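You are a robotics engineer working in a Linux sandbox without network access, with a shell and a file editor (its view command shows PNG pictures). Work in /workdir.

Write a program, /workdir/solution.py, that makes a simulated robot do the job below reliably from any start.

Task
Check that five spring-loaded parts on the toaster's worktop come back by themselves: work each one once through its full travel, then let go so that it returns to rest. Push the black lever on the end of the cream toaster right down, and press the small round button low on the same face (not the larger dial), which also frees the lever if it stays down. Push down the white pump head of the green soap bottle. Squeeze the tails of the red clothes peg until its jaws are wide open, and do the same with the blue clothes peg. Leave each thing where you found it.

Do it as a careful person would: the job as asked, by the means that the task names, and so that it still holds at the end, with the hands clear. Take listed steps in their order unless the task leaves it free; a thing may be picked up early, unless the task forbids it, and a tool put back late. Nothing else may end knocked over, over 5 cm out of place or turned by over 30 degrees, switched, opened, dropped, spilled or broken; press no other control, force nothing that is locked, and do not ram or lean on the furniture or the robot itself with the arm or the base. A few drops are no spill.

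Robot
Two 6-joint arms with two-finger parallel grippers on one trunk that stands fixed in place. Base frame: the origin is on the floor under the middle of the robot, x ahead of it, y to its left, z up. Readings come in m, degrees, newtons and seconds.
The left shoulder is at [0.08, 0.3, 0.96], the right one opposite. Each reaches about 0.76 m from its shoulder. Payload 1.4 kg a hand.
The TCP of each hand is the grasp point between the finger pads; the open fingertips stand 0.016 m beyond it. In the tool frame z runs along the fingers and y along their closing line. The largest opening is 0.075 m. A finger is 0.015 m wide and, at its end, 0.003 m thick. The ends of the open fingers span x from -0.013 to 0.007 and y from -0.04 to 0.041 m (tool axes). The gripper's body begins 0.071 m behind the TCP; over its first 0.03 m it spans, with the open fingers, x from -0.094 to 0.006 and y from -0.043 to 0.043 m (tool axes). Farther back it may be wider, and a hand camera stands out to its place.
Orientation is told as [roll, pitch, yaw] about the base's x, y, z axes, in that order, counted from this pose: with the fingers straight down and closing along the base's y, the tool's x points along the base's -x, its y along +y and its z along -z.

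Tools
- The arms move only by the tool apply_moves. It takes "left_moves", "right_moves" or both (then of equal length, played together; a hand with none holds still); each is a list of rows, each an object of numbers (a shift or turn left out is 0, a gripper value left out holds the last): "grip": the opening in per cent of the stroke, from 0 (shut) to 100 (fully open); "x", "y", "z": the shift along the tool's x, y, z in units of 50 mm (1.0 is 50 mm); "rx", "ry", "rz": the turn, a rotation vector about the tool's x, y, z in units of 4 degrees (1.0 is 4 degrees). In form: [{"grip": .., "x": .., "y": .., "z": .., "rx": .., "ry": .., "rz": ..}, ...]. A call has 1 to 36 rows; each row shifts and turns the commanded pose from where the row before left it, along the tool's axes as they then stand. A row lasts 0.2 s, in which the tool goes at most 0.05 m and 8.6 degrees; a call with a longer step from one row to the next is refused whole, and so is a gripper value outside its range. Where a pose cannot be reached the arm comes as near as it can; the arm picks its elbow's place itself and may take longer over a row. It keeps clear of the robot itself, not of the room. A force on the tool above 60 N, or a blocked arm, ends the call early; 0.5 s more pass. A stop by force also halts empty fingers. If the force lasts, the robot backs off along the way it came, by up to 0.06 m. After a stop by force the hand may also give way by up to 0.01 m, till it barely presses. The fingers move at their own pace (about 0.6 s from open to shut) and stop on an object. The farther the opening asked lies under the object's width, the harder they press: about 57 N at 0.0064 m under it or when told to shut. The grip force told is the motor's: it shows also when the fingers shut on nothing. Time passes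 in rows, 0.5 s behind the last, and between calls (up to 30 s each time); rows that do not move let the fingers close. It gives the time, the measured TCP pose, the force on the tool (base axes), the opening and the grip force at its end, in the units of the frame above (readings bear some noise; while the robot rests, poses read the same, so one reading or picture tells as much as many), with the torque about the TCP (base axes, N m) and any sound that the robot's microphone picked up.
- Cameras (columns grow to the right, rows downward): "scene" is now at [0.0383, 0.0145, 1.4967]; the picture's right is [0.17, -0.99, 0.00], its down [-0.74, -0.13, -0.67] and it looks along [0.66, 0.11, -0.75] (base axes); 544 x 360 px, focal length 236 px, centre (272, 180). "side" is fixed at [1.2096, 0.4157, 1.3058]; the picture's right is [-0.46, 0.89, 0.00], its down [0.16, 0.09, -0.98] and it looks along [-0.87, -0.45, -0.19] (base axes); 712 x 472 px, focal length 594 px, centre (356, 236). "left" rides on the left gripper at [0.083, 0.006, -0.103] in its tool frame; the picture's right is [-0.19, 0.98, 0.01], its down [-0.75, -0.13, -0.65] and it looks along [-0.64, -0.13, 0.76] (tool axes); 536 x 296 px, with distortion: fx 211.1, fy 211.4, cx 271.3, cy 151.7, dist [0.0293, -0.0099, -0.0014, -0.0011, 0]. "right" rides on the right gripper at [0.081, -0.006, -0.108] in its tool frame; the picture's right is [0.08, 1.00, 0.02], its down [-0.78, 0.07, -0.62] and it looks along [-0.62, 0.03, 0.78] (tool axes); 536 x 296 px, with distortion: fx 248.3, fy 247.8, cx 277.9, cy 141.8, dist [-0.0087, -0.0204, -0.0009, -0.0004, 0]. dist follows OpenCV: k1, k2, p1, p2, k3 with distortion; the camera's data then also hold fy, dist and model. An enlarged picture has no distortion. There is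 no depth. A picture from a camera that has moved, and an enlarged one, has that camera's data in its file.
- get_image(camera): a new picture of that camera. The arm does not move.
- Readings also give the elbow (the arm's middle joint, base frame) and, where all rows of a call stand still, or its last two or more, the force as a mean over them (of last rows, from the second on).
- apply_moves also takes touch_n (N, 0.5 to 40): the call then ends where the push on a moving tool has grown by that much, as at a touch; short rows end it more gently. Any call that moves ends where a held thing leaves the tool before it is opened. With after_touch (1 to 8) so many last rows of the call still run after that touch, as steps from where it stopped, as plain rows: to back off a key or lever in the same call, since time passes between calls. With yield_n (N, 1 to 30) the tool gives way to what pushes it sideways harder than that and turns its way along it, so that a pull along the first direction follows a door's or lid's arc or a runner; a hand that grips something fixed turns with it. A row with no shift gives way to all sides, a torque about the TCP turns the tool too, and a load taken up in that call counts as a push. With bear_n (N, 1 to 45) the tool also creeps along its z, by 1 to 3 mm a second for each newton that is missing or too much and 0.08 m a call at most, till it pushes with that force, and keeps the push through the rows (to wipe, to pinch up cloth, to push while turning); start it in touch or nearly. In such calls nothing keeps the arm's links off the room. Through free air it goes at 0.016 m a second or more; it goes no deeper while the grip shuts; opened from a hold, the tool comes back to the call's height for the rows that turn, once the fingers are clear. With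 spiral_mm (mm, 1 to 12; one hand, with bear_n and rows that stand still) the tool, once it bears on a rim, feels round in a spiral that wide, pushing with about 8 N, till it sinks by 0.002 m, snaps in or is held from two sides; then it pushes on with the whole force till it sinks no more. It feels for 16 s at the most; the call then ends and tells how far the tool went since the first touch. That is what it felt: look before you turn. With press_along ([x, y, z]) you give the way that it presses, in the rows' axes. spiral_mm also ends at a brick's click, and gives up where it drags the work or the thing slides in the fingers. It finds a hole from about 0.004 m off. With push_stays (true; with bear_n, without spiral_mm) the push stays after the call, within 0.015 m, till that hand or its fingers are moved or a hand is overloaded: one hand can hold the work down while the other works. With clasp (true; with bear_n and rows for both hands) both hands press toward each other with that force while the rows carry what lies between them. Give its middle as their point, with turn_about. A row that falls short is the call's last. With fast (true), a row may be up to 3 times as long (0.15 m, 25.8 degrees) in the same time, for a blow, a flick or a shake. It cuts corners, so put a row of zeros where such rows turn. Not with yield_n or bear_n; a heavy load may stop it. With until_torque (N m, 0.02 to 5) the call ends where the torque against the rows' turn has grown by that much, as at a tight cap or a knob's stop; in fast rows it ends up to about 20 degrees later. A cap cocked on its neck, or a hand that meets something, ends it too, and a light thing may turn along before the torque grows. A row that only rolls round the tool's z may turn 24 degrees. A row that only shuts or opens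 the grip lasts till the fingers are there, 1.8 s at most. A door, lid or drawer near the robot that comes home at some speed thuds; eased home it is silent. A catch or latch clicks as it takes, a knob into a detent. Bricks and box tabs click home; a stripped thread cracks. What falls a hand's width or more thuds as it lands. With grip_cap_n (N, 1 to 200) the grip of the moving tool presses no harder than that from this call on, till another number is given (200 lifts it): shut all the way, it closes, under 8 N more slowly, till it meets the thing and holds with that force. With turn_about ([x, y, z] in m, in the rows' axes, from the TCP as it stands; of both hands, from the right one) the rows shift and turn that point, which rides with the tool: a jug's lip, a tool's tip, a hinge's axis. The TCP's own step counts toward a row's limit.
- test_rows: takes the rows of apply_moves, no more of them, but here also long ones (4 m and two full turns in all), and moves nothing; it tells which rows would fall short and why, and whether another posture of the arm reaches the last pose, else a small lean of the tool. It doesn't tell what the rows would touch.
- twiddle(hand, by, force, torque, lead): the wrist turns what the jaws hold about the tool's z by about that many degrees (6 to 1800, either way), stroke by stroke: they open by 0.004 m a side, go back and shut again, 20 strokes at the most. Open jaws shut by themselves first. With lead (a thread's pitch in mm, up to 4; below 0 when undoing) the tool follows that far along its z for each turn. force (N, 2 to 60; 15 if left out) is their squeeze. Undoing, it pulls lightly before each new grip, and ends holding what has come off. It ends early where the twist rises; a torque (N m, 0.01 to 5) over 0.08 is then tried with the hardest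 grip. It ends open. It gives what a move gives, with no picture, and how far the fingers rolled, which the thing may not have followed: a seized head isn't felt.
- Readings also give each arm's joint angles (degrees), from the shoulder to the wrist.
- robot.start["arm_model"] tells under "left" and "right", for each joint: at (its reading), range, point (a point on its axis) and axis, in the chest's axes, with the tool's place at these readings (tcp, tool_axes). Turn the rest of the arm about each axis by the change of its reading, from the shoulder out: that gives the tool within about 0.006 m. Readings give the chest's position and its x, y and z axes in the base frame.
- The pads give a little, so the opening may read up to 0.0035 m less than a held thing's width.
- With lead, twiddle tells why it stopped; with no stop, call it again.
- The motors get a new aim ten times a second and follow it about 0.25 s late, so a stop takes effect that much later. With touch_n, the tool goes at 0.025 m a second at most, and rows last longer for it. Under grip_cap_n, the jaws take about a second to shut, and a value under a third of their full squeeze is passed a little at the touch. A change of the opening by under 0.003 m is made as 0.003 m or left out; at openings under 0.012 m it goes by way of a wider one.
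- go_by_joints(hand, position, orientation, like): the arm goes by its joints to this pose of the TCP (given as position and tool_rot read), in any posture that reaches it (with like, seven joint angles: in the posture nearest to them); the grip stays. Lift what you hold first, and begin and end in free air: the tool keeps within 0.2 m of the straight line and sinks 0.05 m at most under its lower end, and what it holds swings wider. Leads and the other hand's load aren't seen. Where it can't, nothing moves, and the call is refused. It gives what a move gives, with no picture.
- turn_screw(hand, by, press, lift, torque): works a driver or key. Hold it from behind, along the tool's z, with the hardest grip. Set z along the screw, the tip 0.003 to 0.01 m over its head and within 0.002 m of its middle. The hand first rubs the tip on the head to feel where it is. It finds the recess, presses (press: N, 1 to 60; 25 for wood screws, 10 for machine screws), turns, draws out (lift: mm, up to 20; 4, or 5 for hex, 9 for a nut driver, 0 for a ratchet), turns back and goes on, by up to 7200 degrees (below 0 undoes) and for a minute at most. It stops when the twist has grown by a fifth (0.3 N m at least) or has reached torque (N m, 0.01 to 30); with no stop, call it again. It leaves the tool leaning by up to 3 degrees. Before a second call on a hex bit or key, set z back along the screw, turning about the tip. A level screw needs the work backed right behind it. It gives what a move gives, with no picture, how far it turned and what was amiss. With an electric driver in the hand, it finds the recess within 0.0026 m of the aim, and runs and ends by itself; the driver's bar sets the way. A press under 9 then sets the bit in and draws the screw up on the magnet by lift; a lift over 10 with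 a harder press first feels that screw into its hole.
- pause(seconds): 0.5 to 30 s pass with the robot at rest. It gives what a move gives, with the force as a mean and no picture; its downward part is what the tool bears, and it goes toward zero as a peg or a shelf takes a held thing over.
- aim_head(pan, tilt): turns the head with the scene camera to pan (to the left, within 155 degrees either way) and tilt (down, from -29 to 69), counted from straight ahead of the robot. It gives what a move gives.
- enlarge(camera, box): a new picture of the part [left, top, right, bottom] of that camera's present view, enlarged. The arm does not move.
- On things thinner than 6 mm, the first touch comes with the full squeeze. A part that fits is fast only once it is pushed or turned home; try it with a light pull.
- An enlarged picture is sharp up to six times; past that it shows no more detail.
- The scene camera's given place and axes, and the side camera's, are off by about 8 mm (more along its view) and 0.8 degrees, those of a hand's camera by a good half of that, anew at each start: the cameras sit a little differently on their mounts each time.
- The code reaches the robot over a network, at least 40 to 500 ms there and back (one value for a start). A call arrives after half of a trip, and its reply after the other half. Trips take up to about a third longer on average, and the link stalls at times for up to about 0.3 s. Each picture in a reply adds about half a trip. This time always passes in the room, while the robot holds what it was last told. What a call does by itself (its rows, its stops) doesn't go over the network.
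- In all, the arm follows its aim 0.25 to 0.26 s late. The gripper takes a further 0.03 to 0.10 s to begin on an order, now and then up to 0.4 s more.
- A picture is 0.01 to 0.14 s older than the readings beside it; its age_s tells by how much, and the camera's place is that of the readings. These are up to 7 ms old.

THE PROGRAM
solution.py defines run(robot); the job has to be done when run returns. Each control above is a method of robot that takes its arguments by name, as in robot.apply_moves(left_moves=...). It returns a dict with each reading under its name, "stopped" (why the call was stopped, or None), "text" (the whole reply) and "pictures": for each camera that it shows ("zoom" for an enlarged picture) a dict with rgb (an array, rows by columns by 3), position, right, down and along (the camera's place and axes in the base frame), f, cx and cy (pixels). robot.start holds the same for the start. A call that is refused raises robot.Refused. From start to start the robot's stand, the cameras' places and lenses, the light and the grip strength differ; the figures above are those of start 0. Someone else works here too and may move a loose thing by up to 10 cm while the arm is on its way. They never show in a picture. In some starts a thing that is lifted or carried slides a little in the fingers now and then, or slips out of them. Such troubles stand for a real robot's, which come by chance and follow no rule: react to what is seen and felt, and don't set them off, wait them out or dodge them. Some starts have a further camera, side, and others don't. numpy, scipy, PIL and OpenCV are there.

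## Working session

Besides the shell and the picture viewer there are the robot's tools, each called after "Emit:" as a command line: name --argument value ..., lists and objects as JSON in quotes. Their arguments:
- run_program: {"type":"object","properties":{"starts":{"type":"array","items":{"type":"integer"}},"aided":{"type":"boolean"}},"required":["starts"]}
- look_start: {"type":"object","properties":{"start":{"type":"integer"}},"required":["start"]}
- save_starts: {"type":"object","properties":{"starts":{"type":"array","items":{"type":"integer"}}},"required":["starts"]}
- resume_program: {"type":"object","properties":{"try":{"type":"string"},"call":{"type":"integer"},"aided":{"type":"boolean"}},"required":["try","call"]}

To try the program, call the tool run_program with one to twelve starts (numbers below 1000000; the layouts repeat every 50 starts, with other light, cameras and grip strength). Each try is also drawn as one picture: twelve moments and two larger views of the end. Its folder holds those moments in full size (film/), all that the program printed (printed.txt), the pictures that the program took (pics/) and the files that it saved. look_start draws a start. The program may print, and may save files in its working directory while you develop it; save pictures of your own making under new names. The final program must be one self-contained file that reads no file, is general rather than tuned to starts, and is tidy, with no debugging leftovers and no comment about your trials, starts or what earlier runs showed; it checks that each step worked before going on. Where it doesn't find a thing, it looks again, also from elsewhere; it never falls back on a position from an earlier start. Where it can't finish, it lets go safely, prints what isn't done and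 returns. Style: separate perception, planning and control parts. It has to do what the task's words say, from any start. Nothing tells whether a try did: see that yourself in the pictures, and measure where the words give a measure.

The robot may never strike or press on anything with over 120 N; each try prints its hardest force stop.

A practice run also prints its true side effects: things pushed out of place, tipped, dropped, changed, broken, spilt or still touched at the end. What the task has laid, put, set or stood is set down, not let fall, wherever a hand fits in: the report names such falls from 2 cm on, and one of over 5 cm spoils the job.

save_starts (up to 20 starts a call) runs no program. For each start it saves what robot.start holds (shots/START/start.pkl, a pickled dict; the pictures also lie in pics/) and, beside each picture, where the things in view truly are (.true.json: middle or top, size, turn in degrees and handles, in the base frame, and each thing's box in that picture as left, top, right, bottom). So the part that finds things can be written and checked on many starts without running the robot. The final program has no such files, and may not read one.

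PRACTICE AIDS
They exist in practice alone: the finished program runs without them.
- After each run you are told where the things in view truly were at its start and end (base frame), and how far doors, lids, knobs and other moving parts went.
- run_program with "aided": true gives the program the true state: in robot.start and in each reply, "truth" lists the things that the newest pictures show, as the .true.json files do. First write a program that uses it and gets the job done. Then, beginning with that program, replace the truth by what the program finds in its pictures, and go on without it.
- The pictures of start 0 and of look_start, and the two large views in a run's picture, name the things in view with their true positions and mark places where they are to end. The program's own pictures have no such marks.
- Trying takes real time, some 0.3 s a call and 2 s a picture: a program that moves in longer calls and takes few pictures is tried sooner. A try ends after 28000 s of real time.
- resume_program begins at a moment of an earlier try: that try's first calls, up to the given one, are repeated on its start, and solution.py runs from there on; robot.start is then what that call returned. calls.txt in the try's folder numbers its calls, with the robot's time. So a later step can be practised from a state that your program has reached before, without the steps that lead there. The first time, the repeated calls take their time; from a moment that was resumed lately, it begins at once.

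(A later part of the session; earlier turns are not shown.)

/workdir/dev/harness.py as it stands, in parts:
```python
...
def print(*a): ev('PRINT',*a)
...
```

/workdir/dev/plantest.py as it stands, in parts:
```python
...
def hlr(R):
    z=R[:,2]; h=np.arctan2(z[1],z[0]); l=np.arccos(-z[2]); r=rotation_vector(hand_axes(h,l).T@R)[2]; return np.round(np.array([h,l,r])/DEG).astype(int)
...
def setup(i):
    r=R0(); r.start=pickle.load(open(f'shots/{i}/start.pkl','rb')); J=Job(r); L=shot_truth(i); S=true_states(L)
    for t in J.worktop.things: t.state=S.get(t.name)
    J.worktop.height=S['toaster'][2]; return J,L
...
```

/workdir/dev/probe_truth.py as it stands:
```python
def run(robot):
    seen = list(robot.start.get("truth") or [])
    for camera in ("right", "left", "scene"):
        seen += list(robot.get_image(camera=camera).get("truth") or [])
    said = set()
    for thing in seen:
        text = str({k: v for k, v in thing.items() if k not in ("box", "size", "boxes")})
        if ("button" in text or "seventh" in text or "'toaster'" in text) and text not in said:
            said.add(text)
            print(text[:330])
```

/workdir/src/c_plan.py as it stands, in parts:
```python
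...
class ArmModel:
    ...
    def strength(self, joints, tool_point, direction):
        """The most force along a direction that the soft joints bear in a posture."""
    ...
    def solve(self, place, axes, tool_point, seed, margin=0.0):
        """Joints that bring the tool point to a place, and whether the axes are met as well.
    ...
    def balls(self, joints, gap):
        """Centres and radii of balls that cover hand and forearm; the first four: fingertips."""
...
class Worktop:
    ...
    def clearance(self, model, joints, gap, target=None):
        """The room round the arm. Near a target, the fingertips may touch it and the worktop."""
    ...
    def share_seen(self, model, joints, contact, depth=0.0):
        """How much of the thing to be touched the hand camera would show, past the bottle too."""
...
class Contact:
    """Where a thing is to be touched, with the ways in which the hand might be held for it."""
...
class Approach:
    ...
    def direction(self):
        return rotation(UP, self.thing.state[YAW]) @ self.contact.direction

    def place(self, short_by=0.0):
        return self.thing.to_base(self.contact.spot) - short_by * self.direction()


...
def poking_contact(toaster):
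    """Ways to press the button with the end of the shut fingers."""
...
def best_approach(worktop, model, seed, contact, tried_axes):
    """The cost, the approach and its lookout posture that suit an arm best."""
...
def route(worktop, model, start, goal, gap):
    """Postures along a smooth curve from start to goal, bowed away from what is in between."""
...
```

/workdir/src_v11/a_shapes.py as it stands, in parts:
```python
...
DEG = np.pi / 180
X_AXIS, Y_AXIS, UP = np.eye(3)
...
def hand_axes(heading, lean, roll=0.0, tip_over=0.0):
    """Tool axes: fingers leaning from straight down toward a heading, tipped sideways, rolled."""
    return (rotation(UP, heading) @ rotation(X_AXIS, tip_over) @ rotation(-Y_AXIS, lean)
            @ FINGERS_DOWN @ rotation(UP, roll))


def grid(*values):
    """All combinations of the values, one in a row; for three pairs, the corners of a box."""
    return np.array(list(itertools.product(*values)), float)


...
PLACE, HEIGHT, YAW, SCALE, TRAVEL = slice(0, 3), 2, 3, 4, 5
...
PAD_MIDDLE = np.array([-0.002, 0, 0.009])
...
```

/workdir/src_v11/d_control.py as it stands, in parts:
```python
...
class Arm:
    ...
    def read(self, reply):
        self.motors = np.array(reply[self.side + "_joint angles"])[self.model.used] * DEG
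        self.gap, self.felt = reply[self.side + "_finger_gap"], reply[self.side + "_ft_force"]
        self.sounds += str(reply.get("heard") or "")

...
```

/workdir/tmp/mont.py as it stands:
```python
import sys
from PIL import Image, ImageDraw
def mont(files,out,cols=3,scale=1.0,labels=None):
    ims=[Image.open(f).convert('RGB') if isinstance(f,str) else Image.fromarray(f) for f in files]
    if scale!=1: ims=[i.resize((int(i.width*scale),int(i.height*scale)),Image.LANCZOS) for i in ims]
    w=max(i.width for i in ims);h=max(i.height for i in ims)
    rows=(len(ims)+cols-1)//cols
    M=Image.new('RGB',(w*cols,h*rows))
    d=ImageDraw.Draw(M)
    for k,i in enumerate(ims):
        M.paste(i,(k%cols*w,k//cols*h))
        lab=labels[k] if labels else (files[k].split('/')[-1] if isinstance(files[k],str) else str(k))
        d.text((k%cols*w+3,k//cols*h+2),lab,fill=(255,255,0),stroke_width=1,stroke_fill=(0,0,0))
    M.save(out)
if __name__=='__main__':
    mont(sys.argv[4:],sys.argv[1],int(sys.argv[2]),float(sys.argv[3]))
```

```bash
cd /workdir; ls dev
```

```text
aims.py
btn.py
btn2.py
btn3.py
build.sh
but.py
cases.py
collect.py
common.py
conv.py
drift.py
drop.py
drv.py
e1.py
e2.py
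e3.py
e4.py
ed.py
evs.sh
explib.py
final_starts.txt
fingers.py
fingers2.py
first.py
fittest.py
forces.py
gap.py
handtest.py
harness.py
headtest.py
hold1.py
hold2.py
hold3.py
kin.py
lagfit.py
layouts.py
mc.py
mcfar.py
mounttest.py
moved.py
ov.py
peg.sh
pegfit.py
plancmp.py
plantest.py
play.py
probe_truth.py
pumplog.py
reachmax.py
realcost.py
refine2.py
reft.py
reft2.py
release.py
replay.py
res.py
seq.py
slip.py
slip2.py
sum.sh
surveytest.py
travtest.py
x1.py
x2.py
x3.py
x4.py
x5.py
x6.py
x7.py
x8.py
xlib.py
```

```bash
cd /workdir
cp dev/probe_truth.py solution.py; cat dev/pumplog.py | head -50; cat dev/harness.py | head -120; cat dev/build.sh
```

```text
import pickle,glob,sys,numpy as np
for n in sys.argv[1:]:
  for d in sorted(glob.glob(f'runs/{n}_*')):
    try: log=pickle.load(open(d+'/log.pkl','rb'))
    except Exception: continue
    q=[]
    for e in log:
        r=e[2] if len(e)>2 else e[-1]
        for t in r.get('truth',[]) if isinstance(r,dict) else []:
            if t['name']=='washing-up liquid pump head' and (not q or q[-1]!=t['now']): q.append(t['now'])
    q=np.array(q)*1e3
    if len(q) and q.max()>0: print(d[5:],'down %.1f'%np.maximum(np.diff(q),0).sum(),' '.join('%g'%round(x,1) for x in q)[:150])

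# ==== development harness
import pickle, traceback, time as _time
np.set_printoptions(precision=4,suppress=True,linewidth=200)
EV=[]
def ev(*a): EV.append(f'{len(REC.log)-1:3d} '+' '.join(str(x) for x in a))
class Rec:
    def __init__(s,robot):
        s.r=robot; s.start=robot.start; s.Refused=robot.Refused; s.log=[('start',{},robot.start)]; s.truth={}; s.last=robot.start; s.note(robot.start)
    def note(s,r):
        for t in r.get('truth',[]):
            k=t['name']
            if k=='clothes peg':
                J=[j for j in r['truth'] if 'peg jaw' in j['name']] or [j for j in s.truth.values() if 'peg jaw' in j['name']]
                J=[j for j in J if np.linalg.norm(np.array(j['pivot'])-t['centre'])<.02]
                k=J[0]['name']+'b' if J else 'x'
            s.truth[k]=t
    def __getattr__(s,n):
        def f(**k):
            r=getattr(s.r,n)(**k); s.log.append((n,k,r)); s.note(r)
            if 'left_position' in r: s.last=r
            if r.get('heard') or r['stopped']: ev('HEARD/STOP',r.get('heard'),r['stopped'])
            return r
        return f
def true_states(L):
    N={t['name']:t for t in L}; S={}
    if 'toaster' in N:
        t=N['toaster']; y=(t['yaw']+90)*DEG
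        S['toaster']=np.r_[np.array(t['centre'][:2])-0.135*np.array([np.cos(y),np.sin(y)]),t['foot_top_z'][0],y,1,N['toaster lever']['now'] if 'toaster lever' in N else 0]
    if 'washing-up liquid pump' in N:
        t=N['washing-up liquid pump']; S['soap bottle']=np.r_[t['centre'][:2],t['foot_top_z'][0],(t['yaw']-90)*DEG,1,0]
    for nm,j in(('red peg','seventh clothes peg jaw'),('blue peg','ninth clothes peg jaw')):
        if j in N:
            c=[t for t in L if t['name']=='clothes peg' and np.linalg.norm(np.array(t['centre'])-N[j]['pivot'])<0.015]
            if c: S[nm]=np.r_[N[j]['pivot'],(c[0]['yaw']-90)*DEG,c[0]['size'][1]/0.072,N[j]['now']*DEG]
    return S
def vs(thing):
    t=true_states(list(REC.truth.values())).get(thing.name)
    if t is None or thing.state is None: return thing.state
    d=thing.state-t; d[3]=(d[3]+np.pi)%(2*np.pi)-np.pi
    return 'err',(d*[1e3,1e3,1e3,1/DEG,100,1e3]).round(1).tolist()
def nows():
    return [REC.truth.get(k,{}).get('now') for k in('toaster lever','toaster cancel button','washing-up liquid pump head','seventh clothes peg jaw','ninth clothes peg jaw')]
def moved(name):
    a=[x for x in (true_states(r.get('truth',[])).get(name) for c,k,r in REC.log) if x is not None]
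    return a and ((a[-1]-a[0])[:4]*[1e3,1e3,1e3,1/DEG]).round().astype(int).tolist()
FITS={}; DRIVES=[]
_fit=fit_outline
def fit_outline(tone,draw,guess,spread,reach,slack,hidden=None):
    r=_fit(tone,draw,guess,spread,reach,slack,hidden)
    FITS.setdefault(CUR[0],[]).append((r[1],draw(r[0]),None if hidden is None else np.packbits(hidden),guess,r[0])); return r
def wrap(cls,name,after):
    f=getattr(cls,name)
    def g(s,*a,**k):
        r=None
        try:
            r=f(s,*a,**k); return r
        finally: after(s,r,*a,**k)
    setattr(cls,name,g)
CUR=[0]
wrap(View,'__init__',lambda s,r,p:setattr(s,'idx',len(REC.log)-1))
wrap(View,'tone',lambda s,r,c:CUR.__setitem__(0,s.idx))
def mets(): return [round(float(f[0]),2) for f in FITS.get(len(REC.log)-1,[])][-6:]
def rel(arm): return arm.approach and ((arm.tip()-arm.approach.place())@rotation(UP,arm.approach.thing.state[YAW])*1e3).round(1).tolist()
wrap(Eyes,'_confirm',lambda s,r,t,g:ev('head',t.name,mets(),vs(t)))
wrap(Eyes,'is_at_rest',lambda s,r,t:ev('rest',t.name,r,mets()))
wrap(Eyes,'check_mount',lambda s,r,a:ev('mount',a.side,mets(),a.model.mount[0]))
_lk=Eyes.look; LOOKS=[]
def look(s,a,rough=False,travel=None):
    t=a.approach.thing
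    i=len(REC.log); LOOKS.append((i,a.side,t.name,a.motors.copy(),a.offsets.copy(),a.gap,a.model.mount,t.state.copy(),true_states(list(REC.truth.values())).get(t.name),dict(rough=rough,travel=travel),a.approach.tool_point,a.approach.contact.spot))
    try: return _lk(s,a,rough,travel)
    finally: ev('look',t.name,[round(float(f[0]),2) for f in FITS.get(i,[])],vs(t),'off',(a.offsets/DEG).round(1).tolist(),'rel',rel(a),'trav',round(t.state[5],4))
Eyes.look=look
wrap(Arm,'go',lambda s,r,p,*x,**k:ev('go',s.side,'miss',((s.tip()-p)*1e3).round(1).tolist(),'rel',rel(s)))
wrap(Arm,'bear',lambda s,r,p,f=0,*x,**k:ev('bear',round(float(f),1),'rel',rel(s),'F',REC.last[s.side+'_ft_force'],nows(),moved(s.approach.thing.name)))
wrap(Arm,'grip',lambda s,r,*x,**k:ev('grip',s.side,s.gap,REC.last[s.side+'_finger_force'],'rel',rel(s),nows(),s.approach and moved(s.approach.thing.name)))
_play=play
def play(moves):
    try: _play(moves)
    finally:
        for s,rows in moves.items():
            if len(rows)==12 and s.approach and getattr(s,'strk',0): ev('bear stroke',s.side,round(float(s.force),1),'rel',rel(s),'F',REC.last[s.side+'_ft_force'],nows(),moved(s.approach.thing.name))
            s.strk=0
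for _n in('up_stroke','down_stroke'): wrap(Arm,_n,lambda s,r,*a:setattr(s,'strk',1))
for _n in('lean_home','press_button','squeeze'): wrap(Job,_n,lambda s,r,t,_n=_n,**k:ev('DID',_n,getattr(t,'name',''),[(a.side[0],round(float(a.force),1),a.gap,rel(a)) for a in s.arms if a.approach],nows()))
wrap(Arm,'slide',lambda s,r,p,R:ev('grip slide rel',rel(s),'tipover',round(np.arcsin(R[2,1])/DEG),'askew',round(np.arcsin(R[:,1]@s.approach.thing.forward())/DEG),nows(),moved(s.approach.thing.name)))
_ba=best_approach
def best_approach(w,m,seed,c,*a,**k):
    r=_ba(w,m,seed,c,*a,**k)
    if r[1] is not None:
        R=r[1].axes; z=R[:,2]; h=np.arctan2(z[1],z[0]); l=np.arccos(np.clip(-z[2],-1,1)); ro=rotation_vector(hand_axes(h,l).T@R)[2]
        ev('plan',c.thing.name,round(r[0],1),np.round(np.array([h,l,ro])/DEG).astype(int).tolist(),'tipover',round(np.arcsin(R[2,1])/DEG),'askew',round(np.arcsin(R[:,1]@c.thing.forward())/DEG))
    return r
_at=Job.attempt
Job.attempt=lambda s,name,*a: _at(s,name,*a) if not ONLY or any(k in name for k in ONLY) else True
_ji=Job.__init__
def _init(s,robot):
    global JOB
    JOB=s; _ji(s,robot)
Job.__init__=_init
_run=run; _print=print
def print(*a): ev('PRINT',*a)
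def run(robot):
    global REC
    REC=Rec(robot)
    try: _run(REC)
    except Exception: ev(traceback.format_exc())
    finally:
        S0={}; S1=true_states(list(REC.truth.values()))
        for c,k,r in REC.log[::-1]: S0.update(true_states(r.get('truth',[])))
        ev('END t',REC.last['time_s'],'cpu',round(_time.process_time()),'moved',[(k[:4],int(1e3*np.linalg.norm((S1[k]-S0[k])[:3])),int(round((S1[k]-S0[k])[3]/DEG))) for k in S0])
        pickle.dump(REC.log,open('log.pkl','wb')); pickle.dump((FITS,DRIVES,LOOKS),open('fits.pkl','wb')); open('events.txt','w').write('\n'.join(EV)+'\n')
#!/bin/sh
# build.sh final | build.sh [step words to keep]
cd /workdir; cat src/*.py > solution.py
[ "$1" = final ] || { echo "ONLY='$*'.split()" >> solution.py; cat dev/harness.py >> solution.py; }
python3 -c "import solution"
```

Emit:
resume_program --try "077_start536427" --call 74 --aided true

```text
start 536427: the program ran to its end; ended at 116 s after 3 calls; force stops 0; side effects: toaster cancel is still touched; picture: runs/079_start536427/film.png
truly, at the start (base frame, m): toaster lever middle [0.649, -0.265, 1.04], slid to -0.0 (shut 0.0, open 0.076); washing-up liquid pump head middle [0.543, 0.09, 1.077], slid to -0.0 (shut 0.0, open 0.016); seventh clothes peg jaw middle [0.573, -0.03, 0.918], turned to -0.0 degrees (shut 0.0, open 16.0); ninth clothes peg jaw middle [0.489, -0.082, 0.918], turned to -0.0 degrees (shut 0.0, open 16.0); toaster browning dial middle [0.553, -0.206, 0.951], turned to 100.0 degrees (shut 0.0, open 250.0); washing-up liquid pump middle [0.56, 0.096, 0.981], turned -68.0 degrees; clothes peg middle [0.493, -0.074, 0.918], turned 71.0 degrees; clothes peg middle [0.577, -0.021, 0.918], turned 72.0 degrees; toaster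 middle [0.67, -0.288, 1.008], turned -137.0 degrees; saucepan middle [0.8, 0.169, 0.962], turned -93.0 degrees; saucepan lid middle [0.805, 0.252, 1.029], turned -93.0 degrees
truly, at the end (base frame, m): toaster lever middle [0.649, -0.266, 1.04], slid to -0.0 (shut 0.0, open 0.076); toaster cancel button middle [0.6, -0.169, 0.951], slid to 0.0015 (shut 0.0, open 0.002); washing-up liquid pump head middle [0.543, 0.09, 1.077], slid to -0.0 (shut 0.0, open 0.016); seventh clothes peg jaw middle [0.573, -0.03, 0.918], turned to -0.0 degrees (shut 0.0, open 16.0); ninth clothes peg jaw middle [0.489, -0.082, 0.918], turned to -0.0 degrees (shut 0.0, open 16.0); toaster browning dial middle [0.553, -0.206, 0.951], turned to 100.0 degrees (shut 0.0, open 250.0); clothes peg middle [0.493, -0.074, 0.918], turned 71.0 degrees; clothes peg middle [0.577, -0.021, 0.918], turned 72.0 degrees; toaster middle [0.67, -0.288, 1.008], turned -137.0 degrees; washing-up liquid pump middle [0.56, 0.096, 0.981], turned -68.0 degrees; toaster cord middle [0.864, -0.317, 0.947]; kettle switch middle [0.875, 0.024, 0.951], turned to 0.0 degrees (shut 0.0, open 14.0); toaster plug middle [0.924, -0.311, 1.083], turned -137.0 degrees; kettle middle [0.958, -0.03, 1.027], turned -137.0 degrees; dishwasher isolator switch middle [0.777, -0.432, 1.209], turned to 0.0 degrees (shut 0.0, open 50.0); kettle base middle [0.981, -0.009, 0.925], turned -137.0 degrees
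truly, parts that move: toaster lever slides from 0 (shut) to 76 (open) mm: -0 at the start, -0 to 76 on the way, -0 at the end; washing-up liquid pump head slides from 0 (shut) to 16 (open) mm: -0 at the start, -0 to -0 on the way, -0 at the end; seventh clothes peg jaw turns from 0 (shut) to 16 (open) degrees: -0 at the start, -0 to -0 on the way, -0 at the end; ninth clothes peg jaw turns from 0 (shut) to 16 (open) degrees: -0 at the start, -0 to -0 on the way, -0 at the end; toaster browning dial turns from 0 (shut) to 250 (open) degrees: 100 at the start, 100 to 100 on the way, 100 at the end; hood isolator switch turns from 0 (shut) to 50 (open) degrees: 0 at the start, 0 to 0 on the way, 0 at the end; fridge isolator switch turns from 0 (shut) to 50 (open) degrees: 0 at the start, 0 to 0 on the way, 0 at the end; oven isolator switch turns from 0 (shut) to 50 (open) degrees: 0 at the start, 0 to 0 on the way, 0 at the end
{'name': 'seventh clothes peg jaw', 'centre': [0.573, -0.03, 0.918], 'moves': 'turns', 'axis': [0.0, 0.0, 1.0], 'pivot': [0.574, -0.025, 0.913], 'now': -0.0, 'shut_open': [0.0, 16.0]}
{'name': 'toaster', 'centre': [0.67, -0.288, 1.008], 'yaw': -137.0, 'tilt': 0, 'foot_top_z': [0.913, 1.103]}
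{'name': 'toaster cancel button', 'centre': [0.6, -0.169, 0.951], 'handles': [[0.599, -0.168, 0.951]], 'moves': 'slides', 'axis': [0.68, -0.73, 0.0], 'now': 0.0015, 'shut_open': [0.0, 0.002]}
```

```bash
cd /workdir && cp solution_final_v11.py solution.py && md5sum solution.py
```

```text
84b3a13b2657f7320496468f7b021079  solution.py
```

```bash
cd /workdir && cat dev/btn2.py; echo ----; cat dev/x6.py | head -70; echo ----; cat dev/x7.py | head -70; echo; ls -d runs/*/ | sed 's/runs.//' | cut -c1-3 | uniq -c | tr '\n' ' '
```

```text
import glob,re,sys,ast
for n in sys.argv[1:]:
  for f in sorted(glob.glob(f'runs/{n}*/events.txt')):
    L=open(f).read().split('\n')
    for e in [i for i,l in enumerate(L) if 'DID press_button' in l]:
        s=max(i for i in range(e) if ' plan ' in L[i]); home=click=None; D=[]; last=None
        for l in L[s:e]:
            m=re.match(r'\s*(\d+) bear ([\d.]+) rel (\[.*?\]) F (\[.*?\]) (\[.*?\]) (\[.*?\])',l)
            if 'click' in l and click is None: click=-1
            if m:
                if click==-1: click=float(m[2])
                if home is None and (ast.literal_eval(m[5])[1] or 0)>=0.00195: home=float(m[2])
                D.append(ast.literal_eval(m[3])[0]); last=m
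        if last: print(f[5:-11].replace('_start','s'),'click',click,'home',home,'end',last[2],'off',ast.literal_eval(last[3])[1:],'mv',ast.literal_eval(last[6])[:2],'d',' '.join('%.1f'%(b-a) for a,b in zip(D,D[1:]))[-44:])
----

def _ds(self, force):
    end = self.approach.contact.stroke
    pairs = [(end + self.USUAL_GIVE * push, push) for push in (force / 2, force)]
    return self._rows(self._pushing(*pairs), count=COUNT)
def _pp(self, bottle):
    arm = self.close_in(leaning_contact(bottle, bottle.HEAD_TOP), 0.008)
    self.strokes += 5
    for i in range(50):
        arm.bear(-0.003)
        t=command([arm], arm.robot.apply_moves, fast=COUNT<8, **{arm.side+'_moves': _ds(arm,38)})
        ev('bear stroke',i,t,rel(arm),arm.felt,nows(),moved('soap bottle'))
        if t: arm.settle(arm.motors); return
        arm.check_hold()
        arm.assume_depth(min(arm.depth(), bottle.STROKE))
        play({arm: arm.up_stroke()})
        if i%8==7: self.eyes.guide(arm)
Job.push_pump=_pp
----

def _press(self, toaster):
    for spot, most in (([0.0, 0.03, 0.065], 15), (toaster.BUTTON_FACE, 13.5)):
        c = poking_contact(toaster); c.spot = np.array(spot)
        self.tried_axes = []
        arm = self.close_in(c, 0.006)
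        arm.bear(0.001)
        while arm.force < most and arm.depth() < 0.008:
            arm.bear(arm.depth() + 0.001, arm.force + 1.5)
        self.clear_hands()
        self.eyes.survey(toaster, [toaster])
Job.press_button = _press

      1 002       1 003       1 004       1 006       1 007      10 008       2 009       1 010       1 011       2 012       1 013       1 014       6 015       1 016       1 017       1 018       4 019       1 020       3 021       2 022       3 023       1 024       1 025       8 026       4 027       5 028       2 029       6 030       1 031       1 032       1 033       1 034       8 035       4 036       5 037       7 038      10 039       4 040       5 041       2 042       8 043       2 044       4 045       4 046       4 047       2 048       3 049       8 050       4 051       1 052       1 053       1 054       1 055       2 056       2 057       4 058      10 059       1 060       1 061       1 062       1 063       1 064       7 065       2 067       1 068       2 069      10 070       1 071      12 072       3 073       2 074       9 076      12 077       1 078       1 079 
```

```bash
cd /workdir && python3 dev/btn2.py 043 044 045 046 051 066 072 076 2>&1 | cut -c1-200
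```

```text
043s0 click 1.5 home 3.0 end 6.0 off [-0.3, 0.8] mv [0, 0] d 1.3 1.8 1.2 0.5
043s13 click 3.0 home 3.0 end 7.5 off [-0.6, -0.2] mv [0, 0] d 0.9 1.9 0.0 0.9 0.9
043s16 click 1.5 home 3.0 end 6.0 off [0.9, 0.2] mv [0, 0] d 1.0 1.7 0.0 1.2
043s17 click 4.5 home 9.0 end 9.0 off [-1.7, -0.1] mv [0, 0] d 1.0 0.2 1.5 0.7 1.6 0.1
043s18 click 1.5 home 1.5 end 6.0 off [-3.0, -5.6] mv [0, 0] d 1.7 1.0 0.8 0.5
043s19 click 1.5 home 1.5 end 6.0 off [0.4, -0.9] mv [0, 0] d 2.0 1.7 0.1 1.0
043s51 click 3.0 home 4.5 end 7.5 off [0.3, -1.6] mv [0, 0] d 0.4 2.0 1.0 0.7 1.2
043s53 click 4.5 home 6.0 end 9.0 off [0.1, 1.8] mv [0, 1] d 1.1 0.9 1.1 1.4 0.9 0.0
044s12 click 9.0 home 15.0 end 18.0 off [-9.5, -21.6] mv [4, -1] d 0.7 1.2 0.5 0.9 0.7 1.1 1.1 0.6 1.0 0.6 -4.1
044s12 click 9.0 home None end 12.0 off [-5.4, -11.3] mv [5, -1] d 0.1 1.4 0.8 0.9 0.8 0.8 0.6 0.8
044s12 click 9.0 home 15.0 end 18.0 off [-3.1, -1.0] mv [5, -1] d 1.1 1.0 0.2 1.8 0.9 0.8 1.0 1.0 1.1 -0.1 1.0
044s3 click 13.5 home None end 18.0 off [-31.9, -17.0] mv [25, -27] d .1 -0.2 0.9 0.1 0.8 0.8 0.7 0.3 0.7 0.5 32.3
044s3 click None home None end 6.0 off [-1.9, 1.3] mv [36, -34] d 0.8 0.1 1.0 5.5
044s3 click None home None end 6.0 off [-3.5, -0.6] mv [40, -36] d 1.2 0.8 -0.2 4.6
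044s3 click None home None end 6.0 off [-3.4, -1.8] mv [42, -39] d 0.1 1.2 0.6 2.6
045s12 click 7.5 home 13.5 end 18.0 off [-1.7, 6.0] mv [12, -4] d  1.0 1.0 0.9 1.5 1.0 0.8 1.1 1.2 2.3 4.5 7.4
045s18 click 1.5 home 3.0 end 18.0 off [-10.3, 8.1] mv [20, -17] d .3 0.6 1.1 1.0 -0.1 0.8 1.1 0.1 0.8 4.4 25.6
045s19 click 1.5 home 3.0 end 18.0 off [-22.7, 11.1] mv [36, -27] d 0.9 0.7 0.9 1.0 0.1 1.0 0.7 1.3 0.0 2.9 42.2
045s3 click 13.5 home None end 18.0 off [-29.0, 13.7] mv [33, -35] d 0.2 0.5 1.0 0.0 0.9 0.8 0.9 0.9 1.0 3.6 45.3
046s12 click 9.0 home 13.5 end 21.0 off [-9.4, -25.2] mv [7, -3] d 1.6 2.2 2.0 1.5 0.8 10.6
046s12 click 9.0 home 13.5 end 21.0 off [-7.4, -22.2] mv [10, -6] d 0 1.5 0.8 10.6 -21.9 1.8 1.5 2.6 1.8 1.0 6.3
046s12 click 9.0 home 13.5 end 21.0 off [-8.9, -23.2] mv [16, -9] d .0 6.3 -14.9 1.3 2.2 1.9 1.9 1.1 0.9 1.0 7.7
046s12 click 9.0 home 13.5 end 21.0 off [-9.2, -21.7] mv [29, -17] d .0 7.7 -17.8 1.4 1.3 2.4 2.6 1.2 1.2 9.1 7.5
046s18 click 0.0 home 3.0 end 21.0 off [-17.3, -25.6] mv [14, -15] d 2.5 1.4 2.0 1.0 0.8 22.6
046s19 click 3.0 home 3.0 end 21.0 off [-37.0, -35.9] mv [32, -37] d 4.0 1.6 0.7 2.1 0.9 48.7
046s3 click 13.5 home None end 21.0 off [-45.1, -18.5] mv [32, -36] d 1.0 1.2 1.6 1.7 0.8 47.3
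051s50 click 6.0 home 9.0 end 12.0 off [-1.3, -0.2] mv [0, 0] d 0.3 1.3 0.7 1.2 1.2 1.0 0.9 0.9
051s54 click 3.0 home 4.5 end 6.0 off [5.2, 5.9] mv [0, 0] d 1.0 1.8 2.0 2.0
051s54 click 3.0 home 6.0 end 7.5 off [-1.8, -0.0] mv [0, 0] d 1.0 0.6 2.3 0.8 0.8
051s57 click 1.5 home 1.5 end 6.0 off [-0.3, 0.8] mv [2, 2] d 1.7 1.0 0.3 0.8
051s60 click 3.0 home 4.5 end 7.5 off [-0.6, -0.0] mv [0, 0] d 0.4 1.9 1.2 0.4 1.0
072s80 click 1.5 home 3.0 end 6.0 off [-0.4, -0.3] mv [0, 0] d 1.2 2.2 0.6 0.7
072s81 click 3.0 home 3.0 end 7.5 off [-0.8, 1.8] mv [0, 0] d 1.5 1.7 0.9 0.9 1.0
072s82 click 3.0 home 3.0 end 7.5 off [-0.9, 0.9] mv [0, 0] d 1.8 1.7 0.7 0.9 0.8
072s83 click 1.5 home 3.0 end 6.0 off [0.8, 6.2] mv [0, 0] d 1.9 1.3 1.7 -0.1
072s84 click 1.5 home 3.0 end 6.0 off [0.2, 1.4] mv [0, 0] d 1.8 2.0 0.9 0.9
072s85 click 4.5 home 9.0 end 10.5 off [0.7, 2.7] mv [0, 0] d 0.8 1.1 1.4 1.7 1.4 0.2 0.9
072s86 click 7.5 home 12.0 end 15.0 off [-2.1, -1.1] mv [4, 1] d 0.1 1.0 0.9 0.9 0.9 1.0 0.9 1.1 0.8 2.6
072s87 click 1.5 home 3.0 end 6.0 off [-1.1, 0.7] mv [0, 0] d 0.5 1.8 0.1 0.9
072s88 click 3.0 home 4.5 end 7.5 off [0.2, 0.7] mv [0, 0] d 0.5 1.8 1.1 0.9 0.8
072s89 click 3.0 home 4.5 end 7.5 off [-0.8, -1.2] mv [0, 0] d 0.8 1.1 1.9 0.9 0.7
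072s90 click 4.5 home 7.5 end 10.5 off [0.0, -2.0] mv [0, 0] d 0.6 1.2 0.7 1.9 0.9 0.1 0.9
072s91 click 6.0 home 9.0 end 12.0 off [-0.1, 1.5] mv [0, 0] d 0.7 0.8 0.9 0.9 1.0 1.5 1.0 0.1
076s89 click 3.0 home 4.5 end 7.5 off [-1.4, -1.9] mv [0, 0] d 3.1 2.0 1.4 1.0 -0.3
076s92 click 3.0 home 4.5 end 7.5 off [-1.0, 1.2] mv [0, 0] d 1.0 2.0 0.9 0.9 1.0
076s93 click 1.5 home 3.0 end 6.0 off [-0.3, 0.1] mv [0, 0] d 0.6 1.6 1.3 0.2
076s94 click 3.0 home 4.5 end 7.5 off [1.0, 1.4] mv [0, 0] d 0.9 2.2 1.0 0.8 -0.1
076s95 click 3.0 home 4.5 end 7.5 off [0.5, 1.7] mv [0, 0] d 2.8 2.0 0.7 1.1 0.0
076s96 click 1.5 home 4.5 end 6.0 off [0.2, 0.9] mv [0, 0] d 0.7 1.8 0.7 1.1
076s97 click 3.0 home 4.5 end 7.5 off [-1.5, -2.6] mv [0, 0] d 1.4 2.0 1.0 0.0 0.8
076s98 click 3.0 home 6.0 end 7.5 off [-0.8, 0.5] mv [0, 0] d 1.4 1.5 1.3 0.8 0.8
076s99 click 3.0 home 4.5 end 7.5 off [-2.4, -2.0] mv [0, 0] d 1.0 1.9 0.1 0.8 1.1
```

```bash
cd /workdir && ls -d runs/067* runs/068* runs/069*; diff <(sed '/==== development harness/,$d' runs/067_start34/solution.py) solution_final_v10.py | head -120; echo; cat dev/hold2.py; echo; cat dev/plantest.py | head -40; cat dev/ed.py; cat dev/evs.sh
```

```text
runs/067_start3
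runs/067_start34
runs/068_start34
runs/069_start12
runs/069_start34
150c150
<     LEVER_TOP, BODY_TOP = np.array([(-0.016, 0, 0.163), (0.03, 0, 0.19)])
---
>     LEVER_TOP = np.array([-0.016, 0, 0.163])
708,713d707
< def leading_points(pushes):
<     """The points of the shut fingers' end that lead in moves along these ways in the tool frame."""
<     leading = np.exp(pushes @ PAD_EDGE.T / 0.001)
<     return leading @ PAD_EDGE / leading.sum(1, keepdims=True)
< 
< 
718a713,714
>     leading = np.exp(push @ PAD_EDGE.T / 0.001)
>     tool_points = leading @ PAD_EDGE / leading.sum(1, keepdims=True)
720,728c716
<     return Contact(toaster, toaster.BUTTON_FACE, X_AXIS, 0.0, 0.0, axes, leading_points(push), costs)
< 
< 
< def steadying_contact(toaster):
<     """Ways to set the end of the shut fingers on the toaster's top, short of its slots."""
<     heading, lean, roll = grid(range(-32, 33, 8), range(42, 79, 4), (-90, 90)).T * DEG
<     axes = hand_axes(heading, lean, roll)
<     return Contact(toaster, toaster.BODY_TOP, -UP, 0.0, 0.0, axes, leading_points(-UP @ axes),
<                    np.zeros(len(axes)))
---
>     return Contact(toaster, toaster.BUTTON_FACE, X_AXIS, 0.0, 0.0, axes, tool_points, costs)
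1392,1393d1379
< ONLY='button'.split()
< 

exec(open('/workdir/dev/plantest.py').read().split("if __name__")[0])
def steadying(toaster):
    heading, lean, roll = grid(range(-80, 41, 8), range(38, 79, 8), range(-90,91,45)).T * DEG
    axes = hand_axes(heading, lean, roll)
    push = -UP @ axes
    leading = np.exp(push @ PAD_EDGE.T / 0.001)
    tp = leading @ PAD_EDGE / leading.sum(1, keepdims=True)
    return Contact(toaster, np.array([0.035,0,0.19]), -UP, 0.0, 0.0, axes, tp, 0*lean)
def desc(a,cost,ap,q,c,W):
    if not np.isfinite(cost): return 'NONE',None
    qe,_=a.model.solve(ap.place(),ap.axes,ap.tool_point,q)
    try: path=route(W,a.model,a.rest,q,c.gap); pr=int(1e3*W.clearance(a.model,path,c.gap).min())
    except Setback: pr='X'
    sh=a.model.share_in_view(q[None],c.thing.marks(c.thing.state[5]),c.gap)[0]
    return f'{cost:.1f} {hlr(ap.axes)} r{int(1e3*W.clearance(a.model,qe,c.gap,c.thing))}/{pr} S{a.model.strength(qe,ap.tool_point,ap.direction())} v{sh:.1f}',qe
for i in map(int,sys.argv[1:]):
    J,L=setup(i); W=J.worktop; T=W.toaster; l,r=J.arms
    out=[]
    for c1,c2 in((poking_contact(T),steadying(T)),(steadying(T),poking_contact(T))):
        W.busy_arm=None
        d1,qe=desc(r,*best_approach(W,r.model,r.rest,c1,[]),c1,W)
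        W.busy_arm=r.model.balls(qe,0)
        d2,_=desc(l,*best_approach(W,l.model,l.rest,c2,[]),c2,W)
        out.append((d1,d2))
    print(i,'A: Lhold',out[0][1],'| B: Rhold',out[1][0],'Lpoke',out[1][1],flush=True)

exec(open('/workdir/dev/common.py').read())
import time
class R0: pass
def hlr(R):
    z=R[:,2]; h=np.arctan2(z[1],z[0]); l=np.arccos(-z[2]); r=rotation_vector(hand_axes(h,l).T@R)[2]; return np.round(np.array([h,l,r])/DEG).astype(int)
PG=grid((0, 180), range(-25, 26, 5), range(-28, 45, 4),range(-20, 21, 4)).astype(int)
def setup(i):
    r=R0(); r.start=pickle.load(open(f'shots/{i}/start.pkl','rb')); J=Job(r); L=shot_truth(i); S=true_states(L)
    for t in J.worktop.things: t.state=S.get(t.name)
    J.worktop.height=S['toaster'][2]; return J,L
if __name__=='__main__':
  for i in map(int,sys.argv[2:]):
    J,L=setup(i); W=J.worktop; T=W.toaster; B=W.bottle
    C={'l':leaning_contact(T,T.SPOTS[0],T.PART,T.STROKE),'h':leaning_contact(T,T.TOP_SPOT,T.TOP,0.001),'b':poking_contact(T),'p':leaning_contact(B,B.SPOTS[0],B.PART,B.STROKE)}|{k:pinching_contact(p) for k,p in zip('ru',W.pegs) if p.state is not None}
    for k,c in C.items():
        if k not in sys.argv[1]: continue
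        T.state[5]=0.076*(k in 'bh'); t0=time.time()
        P=[(*best_approach(W,a.model,a.rest,c,[]),a) for a in J.arms if not(k=='b' and W.busy_arm and a is held)]; cost,ap,q,a=min(P,key=lambda p:p[0])
        if not np.isfinite(cost): print(i,k,'NONE'); continue
        qe,_=a.model.solve(ap.place(-c.stroke),ap.axes,ap.tool_point,q)
        path=route(W,a.model,a.rest,q,c.gap)
        sh=a.model.share_in_view(q[None],c.thing.marks(c.thing.state[5]),c.gap)[0]
        d=hlr(ap.axes) if k in 'lbph' else PG[np.abs(c.axes-ap.axes).sum((1,2)).argmin()]
        print(i,k,a.side[0],f'{cost:.1f}',d,np.round(qe/DEG).astype(int),'room',[int(1e3*x) for x in(W.clearance(a.model,qe,c.gap,c.thing),W.clearance(a.model,q,c.gap),W.clearance(a.model,path,c.gap).min())],'S',a.model.strength(qe,ap.tool_point,ap.direction()),f'view {sh:.1f}')
        W.busy_arm=a.model.balls(qe,0) if k=='h' else None; held=a
def sub(f,a,b):
    f='/workdir/src/'+{'a':'a_shapes','b':'b_percept','c':'c_plan','d':'d_control','e':'e_job'}[f]+'.py' if len(f)==1 else f
    s=open(f).read(); assert s.count(a)==1,(f,s.count(a),a); open(f,'w').write(s.replace(a,b))
def between(f,a,b,new):
    f='/workdir/src/'+{'a':'a_shapes','b':'b_percept','c':'c_plan','d':'d_control','e':'e_job'}[f]+'.py' if len(f)==1 else f
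    s=open(f).read(); i=s.index(a); j=s.index(b,i+1) if b else len(s); open(f,'w').write(s[:i]+new+s[j:])
#!/bin/sh
# evs.sh RUN_start FROM TO [exclude-regex]
awk -v a=$2 -v b=$3 '$1+0>=a && $1+0<=b' /workdir/runs/$1/events.txt | grep -v -E " (${4:-mount}) " | sed -e "s/('err', //; s/, / /g; s/-0\.0\b/0/g; s/ 0\.0\b/ 0/g; s/soap bottle/bottle/" | cut -c1-135
```

```bash
cd /workdir && cat dev/common.py | head -30; nproc; cat > dev/hold4.py <<'E'
exec(open('/workdir/dev/plantest.py').read().split("if __name__")[0])
def holding(toaster):
    heading, lean, roll = grid(range(-100, 101, 4), (82,90), (-90, 90)).T * DEG
    axes = hand_axes(heading, lean, roll)
    return Contact(toaster, np.array([-0.016,0,0.158]), X_AXIS, 0.0, 0.03, axes, np.tile(PAD_MIDDLE,(len(axes),1)), (lean/DEG-90)**2/64)
def holding2(toaster):
    lean, roll = grid(range(0, 91, 5), (0, 180)).T * DEG
    axes = hand_axes(toaster.state[YAW]+0*lean, lean, roll)
    return Contact(toaster, np.array([-0.016,0,0.158]), X_AXIS, 0.0, 0.055, axes, np.tile(PAD_MIDDLE,(len(axes),1)), 0*lean)
def desc(a,cost,ap,q,c,W):
    if not np.isfinite(cost): return 'NONE',None
    qe,_=a.model.solve(ap.place(),ap.axes,ap.tool_point,q)
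    try: path=route(W,a.model,a.rest,q,c.gap); pr=int(1e3*W.clearance(a.model,path,c.gap).min())
    except Setback: pr='X'
    sh=W.share_seen(a.model,qe[None],c)[0]
    return f'{cost:.1f} {hlr(ap.axes)} r{int(1e3*W.clearance(a.model,qe,c.gap,c.thing))}/{pr} S{a.model.strength(qe,ap.tool_point,ap.direction()*(1 if c.gap==0 else -1))} v{sh:.1f}',qe
for i in map(int,sys.argv[1:]):
    J,L=setup(i); W=J.worktop; T=W.toaster; l,r=J.arms
    for nm,a1,c1,a2,c2 in(('Rhold Lpoke',r,holding(T),l,poking_contact(T)),('Rhold2 Lpoke',r,holding2(T),l,poking_contact(T)),('Rpoke Lhold',r,poking_contact(T),l,holding(T)),('Rpoke Lhold2',r,poking_contact(T),l,holding2(T)),('Lhold Rpoke',l,holding(T),r,poking_contact(T))):
        W.busy_arm=None
        d1,qe=desc(a1,*best_approach(W,a1.model,a1.rest,c1,[]),c1,W); d2=''
        if qe is not None:
            W.busy_arm=a1.model.balls(qe,c1.gap)
            d2,_=desc(a2,*best_approach(W,a2.model,a2.rest,c2,[]),c2,W)
        print(i,int(T.state[YAW]/DEG),nm,d1,'|',d2,flush=True)
E
python3 dev/hold4.py 3 34 27 12 10 5 2>&1 | sort -k3,4 -s
```

```text
import sys,glob,pickle,json
sys.path.insert(0,'/workdir/tmp')
from mont import mont
exec(compile(''.join(open(f).read() for f in sorted(glob.glob('/workdir/src/*.py'))),'solution.py','exec'))
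np.set_printoptions(precision=3,suppress=True,linewidth=200)
def getlog(n): return pickle.load(open(rundir(n)+'/log.pkl','rb'))
def overlay(view,shapes,hidden=None,img=None):
    im=np.ascontiguousarray((view.rgb if img is None else img).astype(np.uint8))
    if not isinstance(shapes[0],list): shapes=[shapes]
    z=np.zeros(im.shape[:2],np.uint8)
    b,n,_,_=match_outline([z.astype(np.float32)]*len(shapes),shapes,z if hidden is None else hidden,3)
    for u,v in np.round(b@np.vstack(sum(shapes,[]))).astype(int): im[v,u]=(0,255,255)
    if hidden is not None: cv2.drawContours(im,cv2.findContours(hidden,cv2.RETR_LIST,cv2.CHAIN_APPROX_NONE)[0],-1,(255,0,255),1)
    return im
def raxes(r,s): return Rotation.from_euler('xyz',r[s+'_tool_rot'],degrees=True).as_matrix()@FINGERS_DOWN
def shot_truth(i):
    T={}
    for f in glob.glob(f'/workdir/shots/{i}/pics/*.true.json'):
        for t in json.load(open(f))['things']: T[(t['name'],tuple(t['centre']))]=t
    return list(T.values())
def true_states(L):
    N={t['name']:t for t in L}; S={}
    if 'toaster' in N:
        t=N['toaster']; y=(t['yaw']+90)*DEG
        S['toaster']=np.r_[np.array(t['centre'][:2])-0.135*np.array([np.cos(y),np.sin(y)]),t['foot_top_z'][0],y,1,N['toaster lever']['now'] if 'toaster lever' in N else 0]
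    if 'washing-up liquid pump' in N:
        t=N['washing-up liquid pump']; S['soap bottle']=np.r_[t['centre'][:2],t['foot_top_z'][0],(t['yaw']-90)*DEG,1,0]
    for nm,j in(('red peg','seventh clothes peg jaw'),('blue peg','ninth clothes peg jaw')):
        if j in N:
            c=[t for t in L if t['name']=='clothes peg' and np.linalg.norm(np.array(t['centre'])-N[j]['pivot'])<0.015]
2
3 -50 Lhold Rpoke 11.6 [-32  90 -90] r27/51 S48 v0.9 | NONE
34 -43 Lhold Rpoke 11.6 [-24  90 -90] r27/53 S48 v0.9 | NONE
27 -47 Lhold Rpoke 12.4 [-32  90 -90] r28/52 S48 v0.9 | NONE
12 -41 Lhold Rpoke 10.7 [-40  90  90] r28/52 S48 v1.0 | NONE
10 -38 Lhold Rpoke 10.4 [-16  90 -90] r27/52 S48 v1.0 | NONE
5 -51 Lhold Rpoke 9.1 [-40  90  90] r27/52 S48 v1.0 | NONE
3 -50 Rhold Lpoke 0.4 [-28  90  90] r27/52 S39 v1.0 | NONE
34 -43 Rhold Lpoke 0.4 [-20  90  90] r27/54 S37 v1.0 | 14.8 [-60  70 -75] r14/X S48 v0.7
27 -47 Rhold Lpoke 0.4 [-28  90  90] r27/52 S41 v1.0 | 30.8 [-60  70 -90] r10/5 S48 v0.6
12 -41 Rhold Lpoke 0.4 [-20  90  90] r27/51 S38 v1.0 | 38.5 [-50  45 -75] r7/1 S32 v0.4
10 -38 Rhold Lpoke 0.4 [-20  90  90] r27/53 S39 v1.0 | NONE
5 -51 Rhold Lpoke 0.4 [-40  90  90] r27/52 S40 v1.0 | NONE
3 -50 Rhold2 Lpoke 1.3 [-50  60 180] r21/55 S48 v0.9 | NONE
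34 -43 Rhold2 Lpoke 1.0 [-43  70 180] r29/48 S48 v1.0 | NONE
27 -47 Rhold2 Lpoke 0.8 [-47  60 180] r29/49 S48 v1.0 | 30.9 [-50  80 -75] r7/20 S48 v0.7
12 -41 Rhold2 Lpoke NONE | 
10 -38 Rhold2 Lpoke NONE | 
5 -51 Rhold2 Lpoke NONE | 
3 -50 Rpoke Lhold 0.8 [-20  70 -60] r34/51 S47 v0.9 | NONE
34 -43 Rpoke Lhold 0.7 [-30  70 -75] r29/50 S48 v0.7 | NONE
27 -47 Rpoke Lhold 0.8 [-30  70 -60] r23/56 S48 v0.7 | NONE
12 -41 Rpoke Lhold 0.7 [-10  70 -60] r31/53 S42 v0.8 | NONE
10 -38 Rpoke Lhold 0.5 [-10  70 -75] r30/53 S44 v0.9 | NONE
5 -51 Rpoke Lhold 1.2 [-20  70 -60] r27/47 S39 v0.8 | NONE
3 -50 Rpoke Lhold2 0.8 [-20  70 -60] r34/51 S47 v0.9 | NONE
34 -43 Rpoke Lhold2 0.7 [-30  70 -75] r29/50 S48 v0.7 | NONE
27 -47 Rpoke Lhold2 0.8 [-30  70 -60] r23/56 S48 v0.7 | NONE
12 -41 Rpoke Lhold2 0.7 [-10  70 -60] r31/53 S42 v0.8 | NONE
10 -38 Rpoke Lhold2 0.5 [-10  70 -75] r30/53 S44 v0.9 | NONE
5 -51 Rpoke Lhold2 1.2 [-20  70 -60] r27/47 S39 v0.8 | NONE
```

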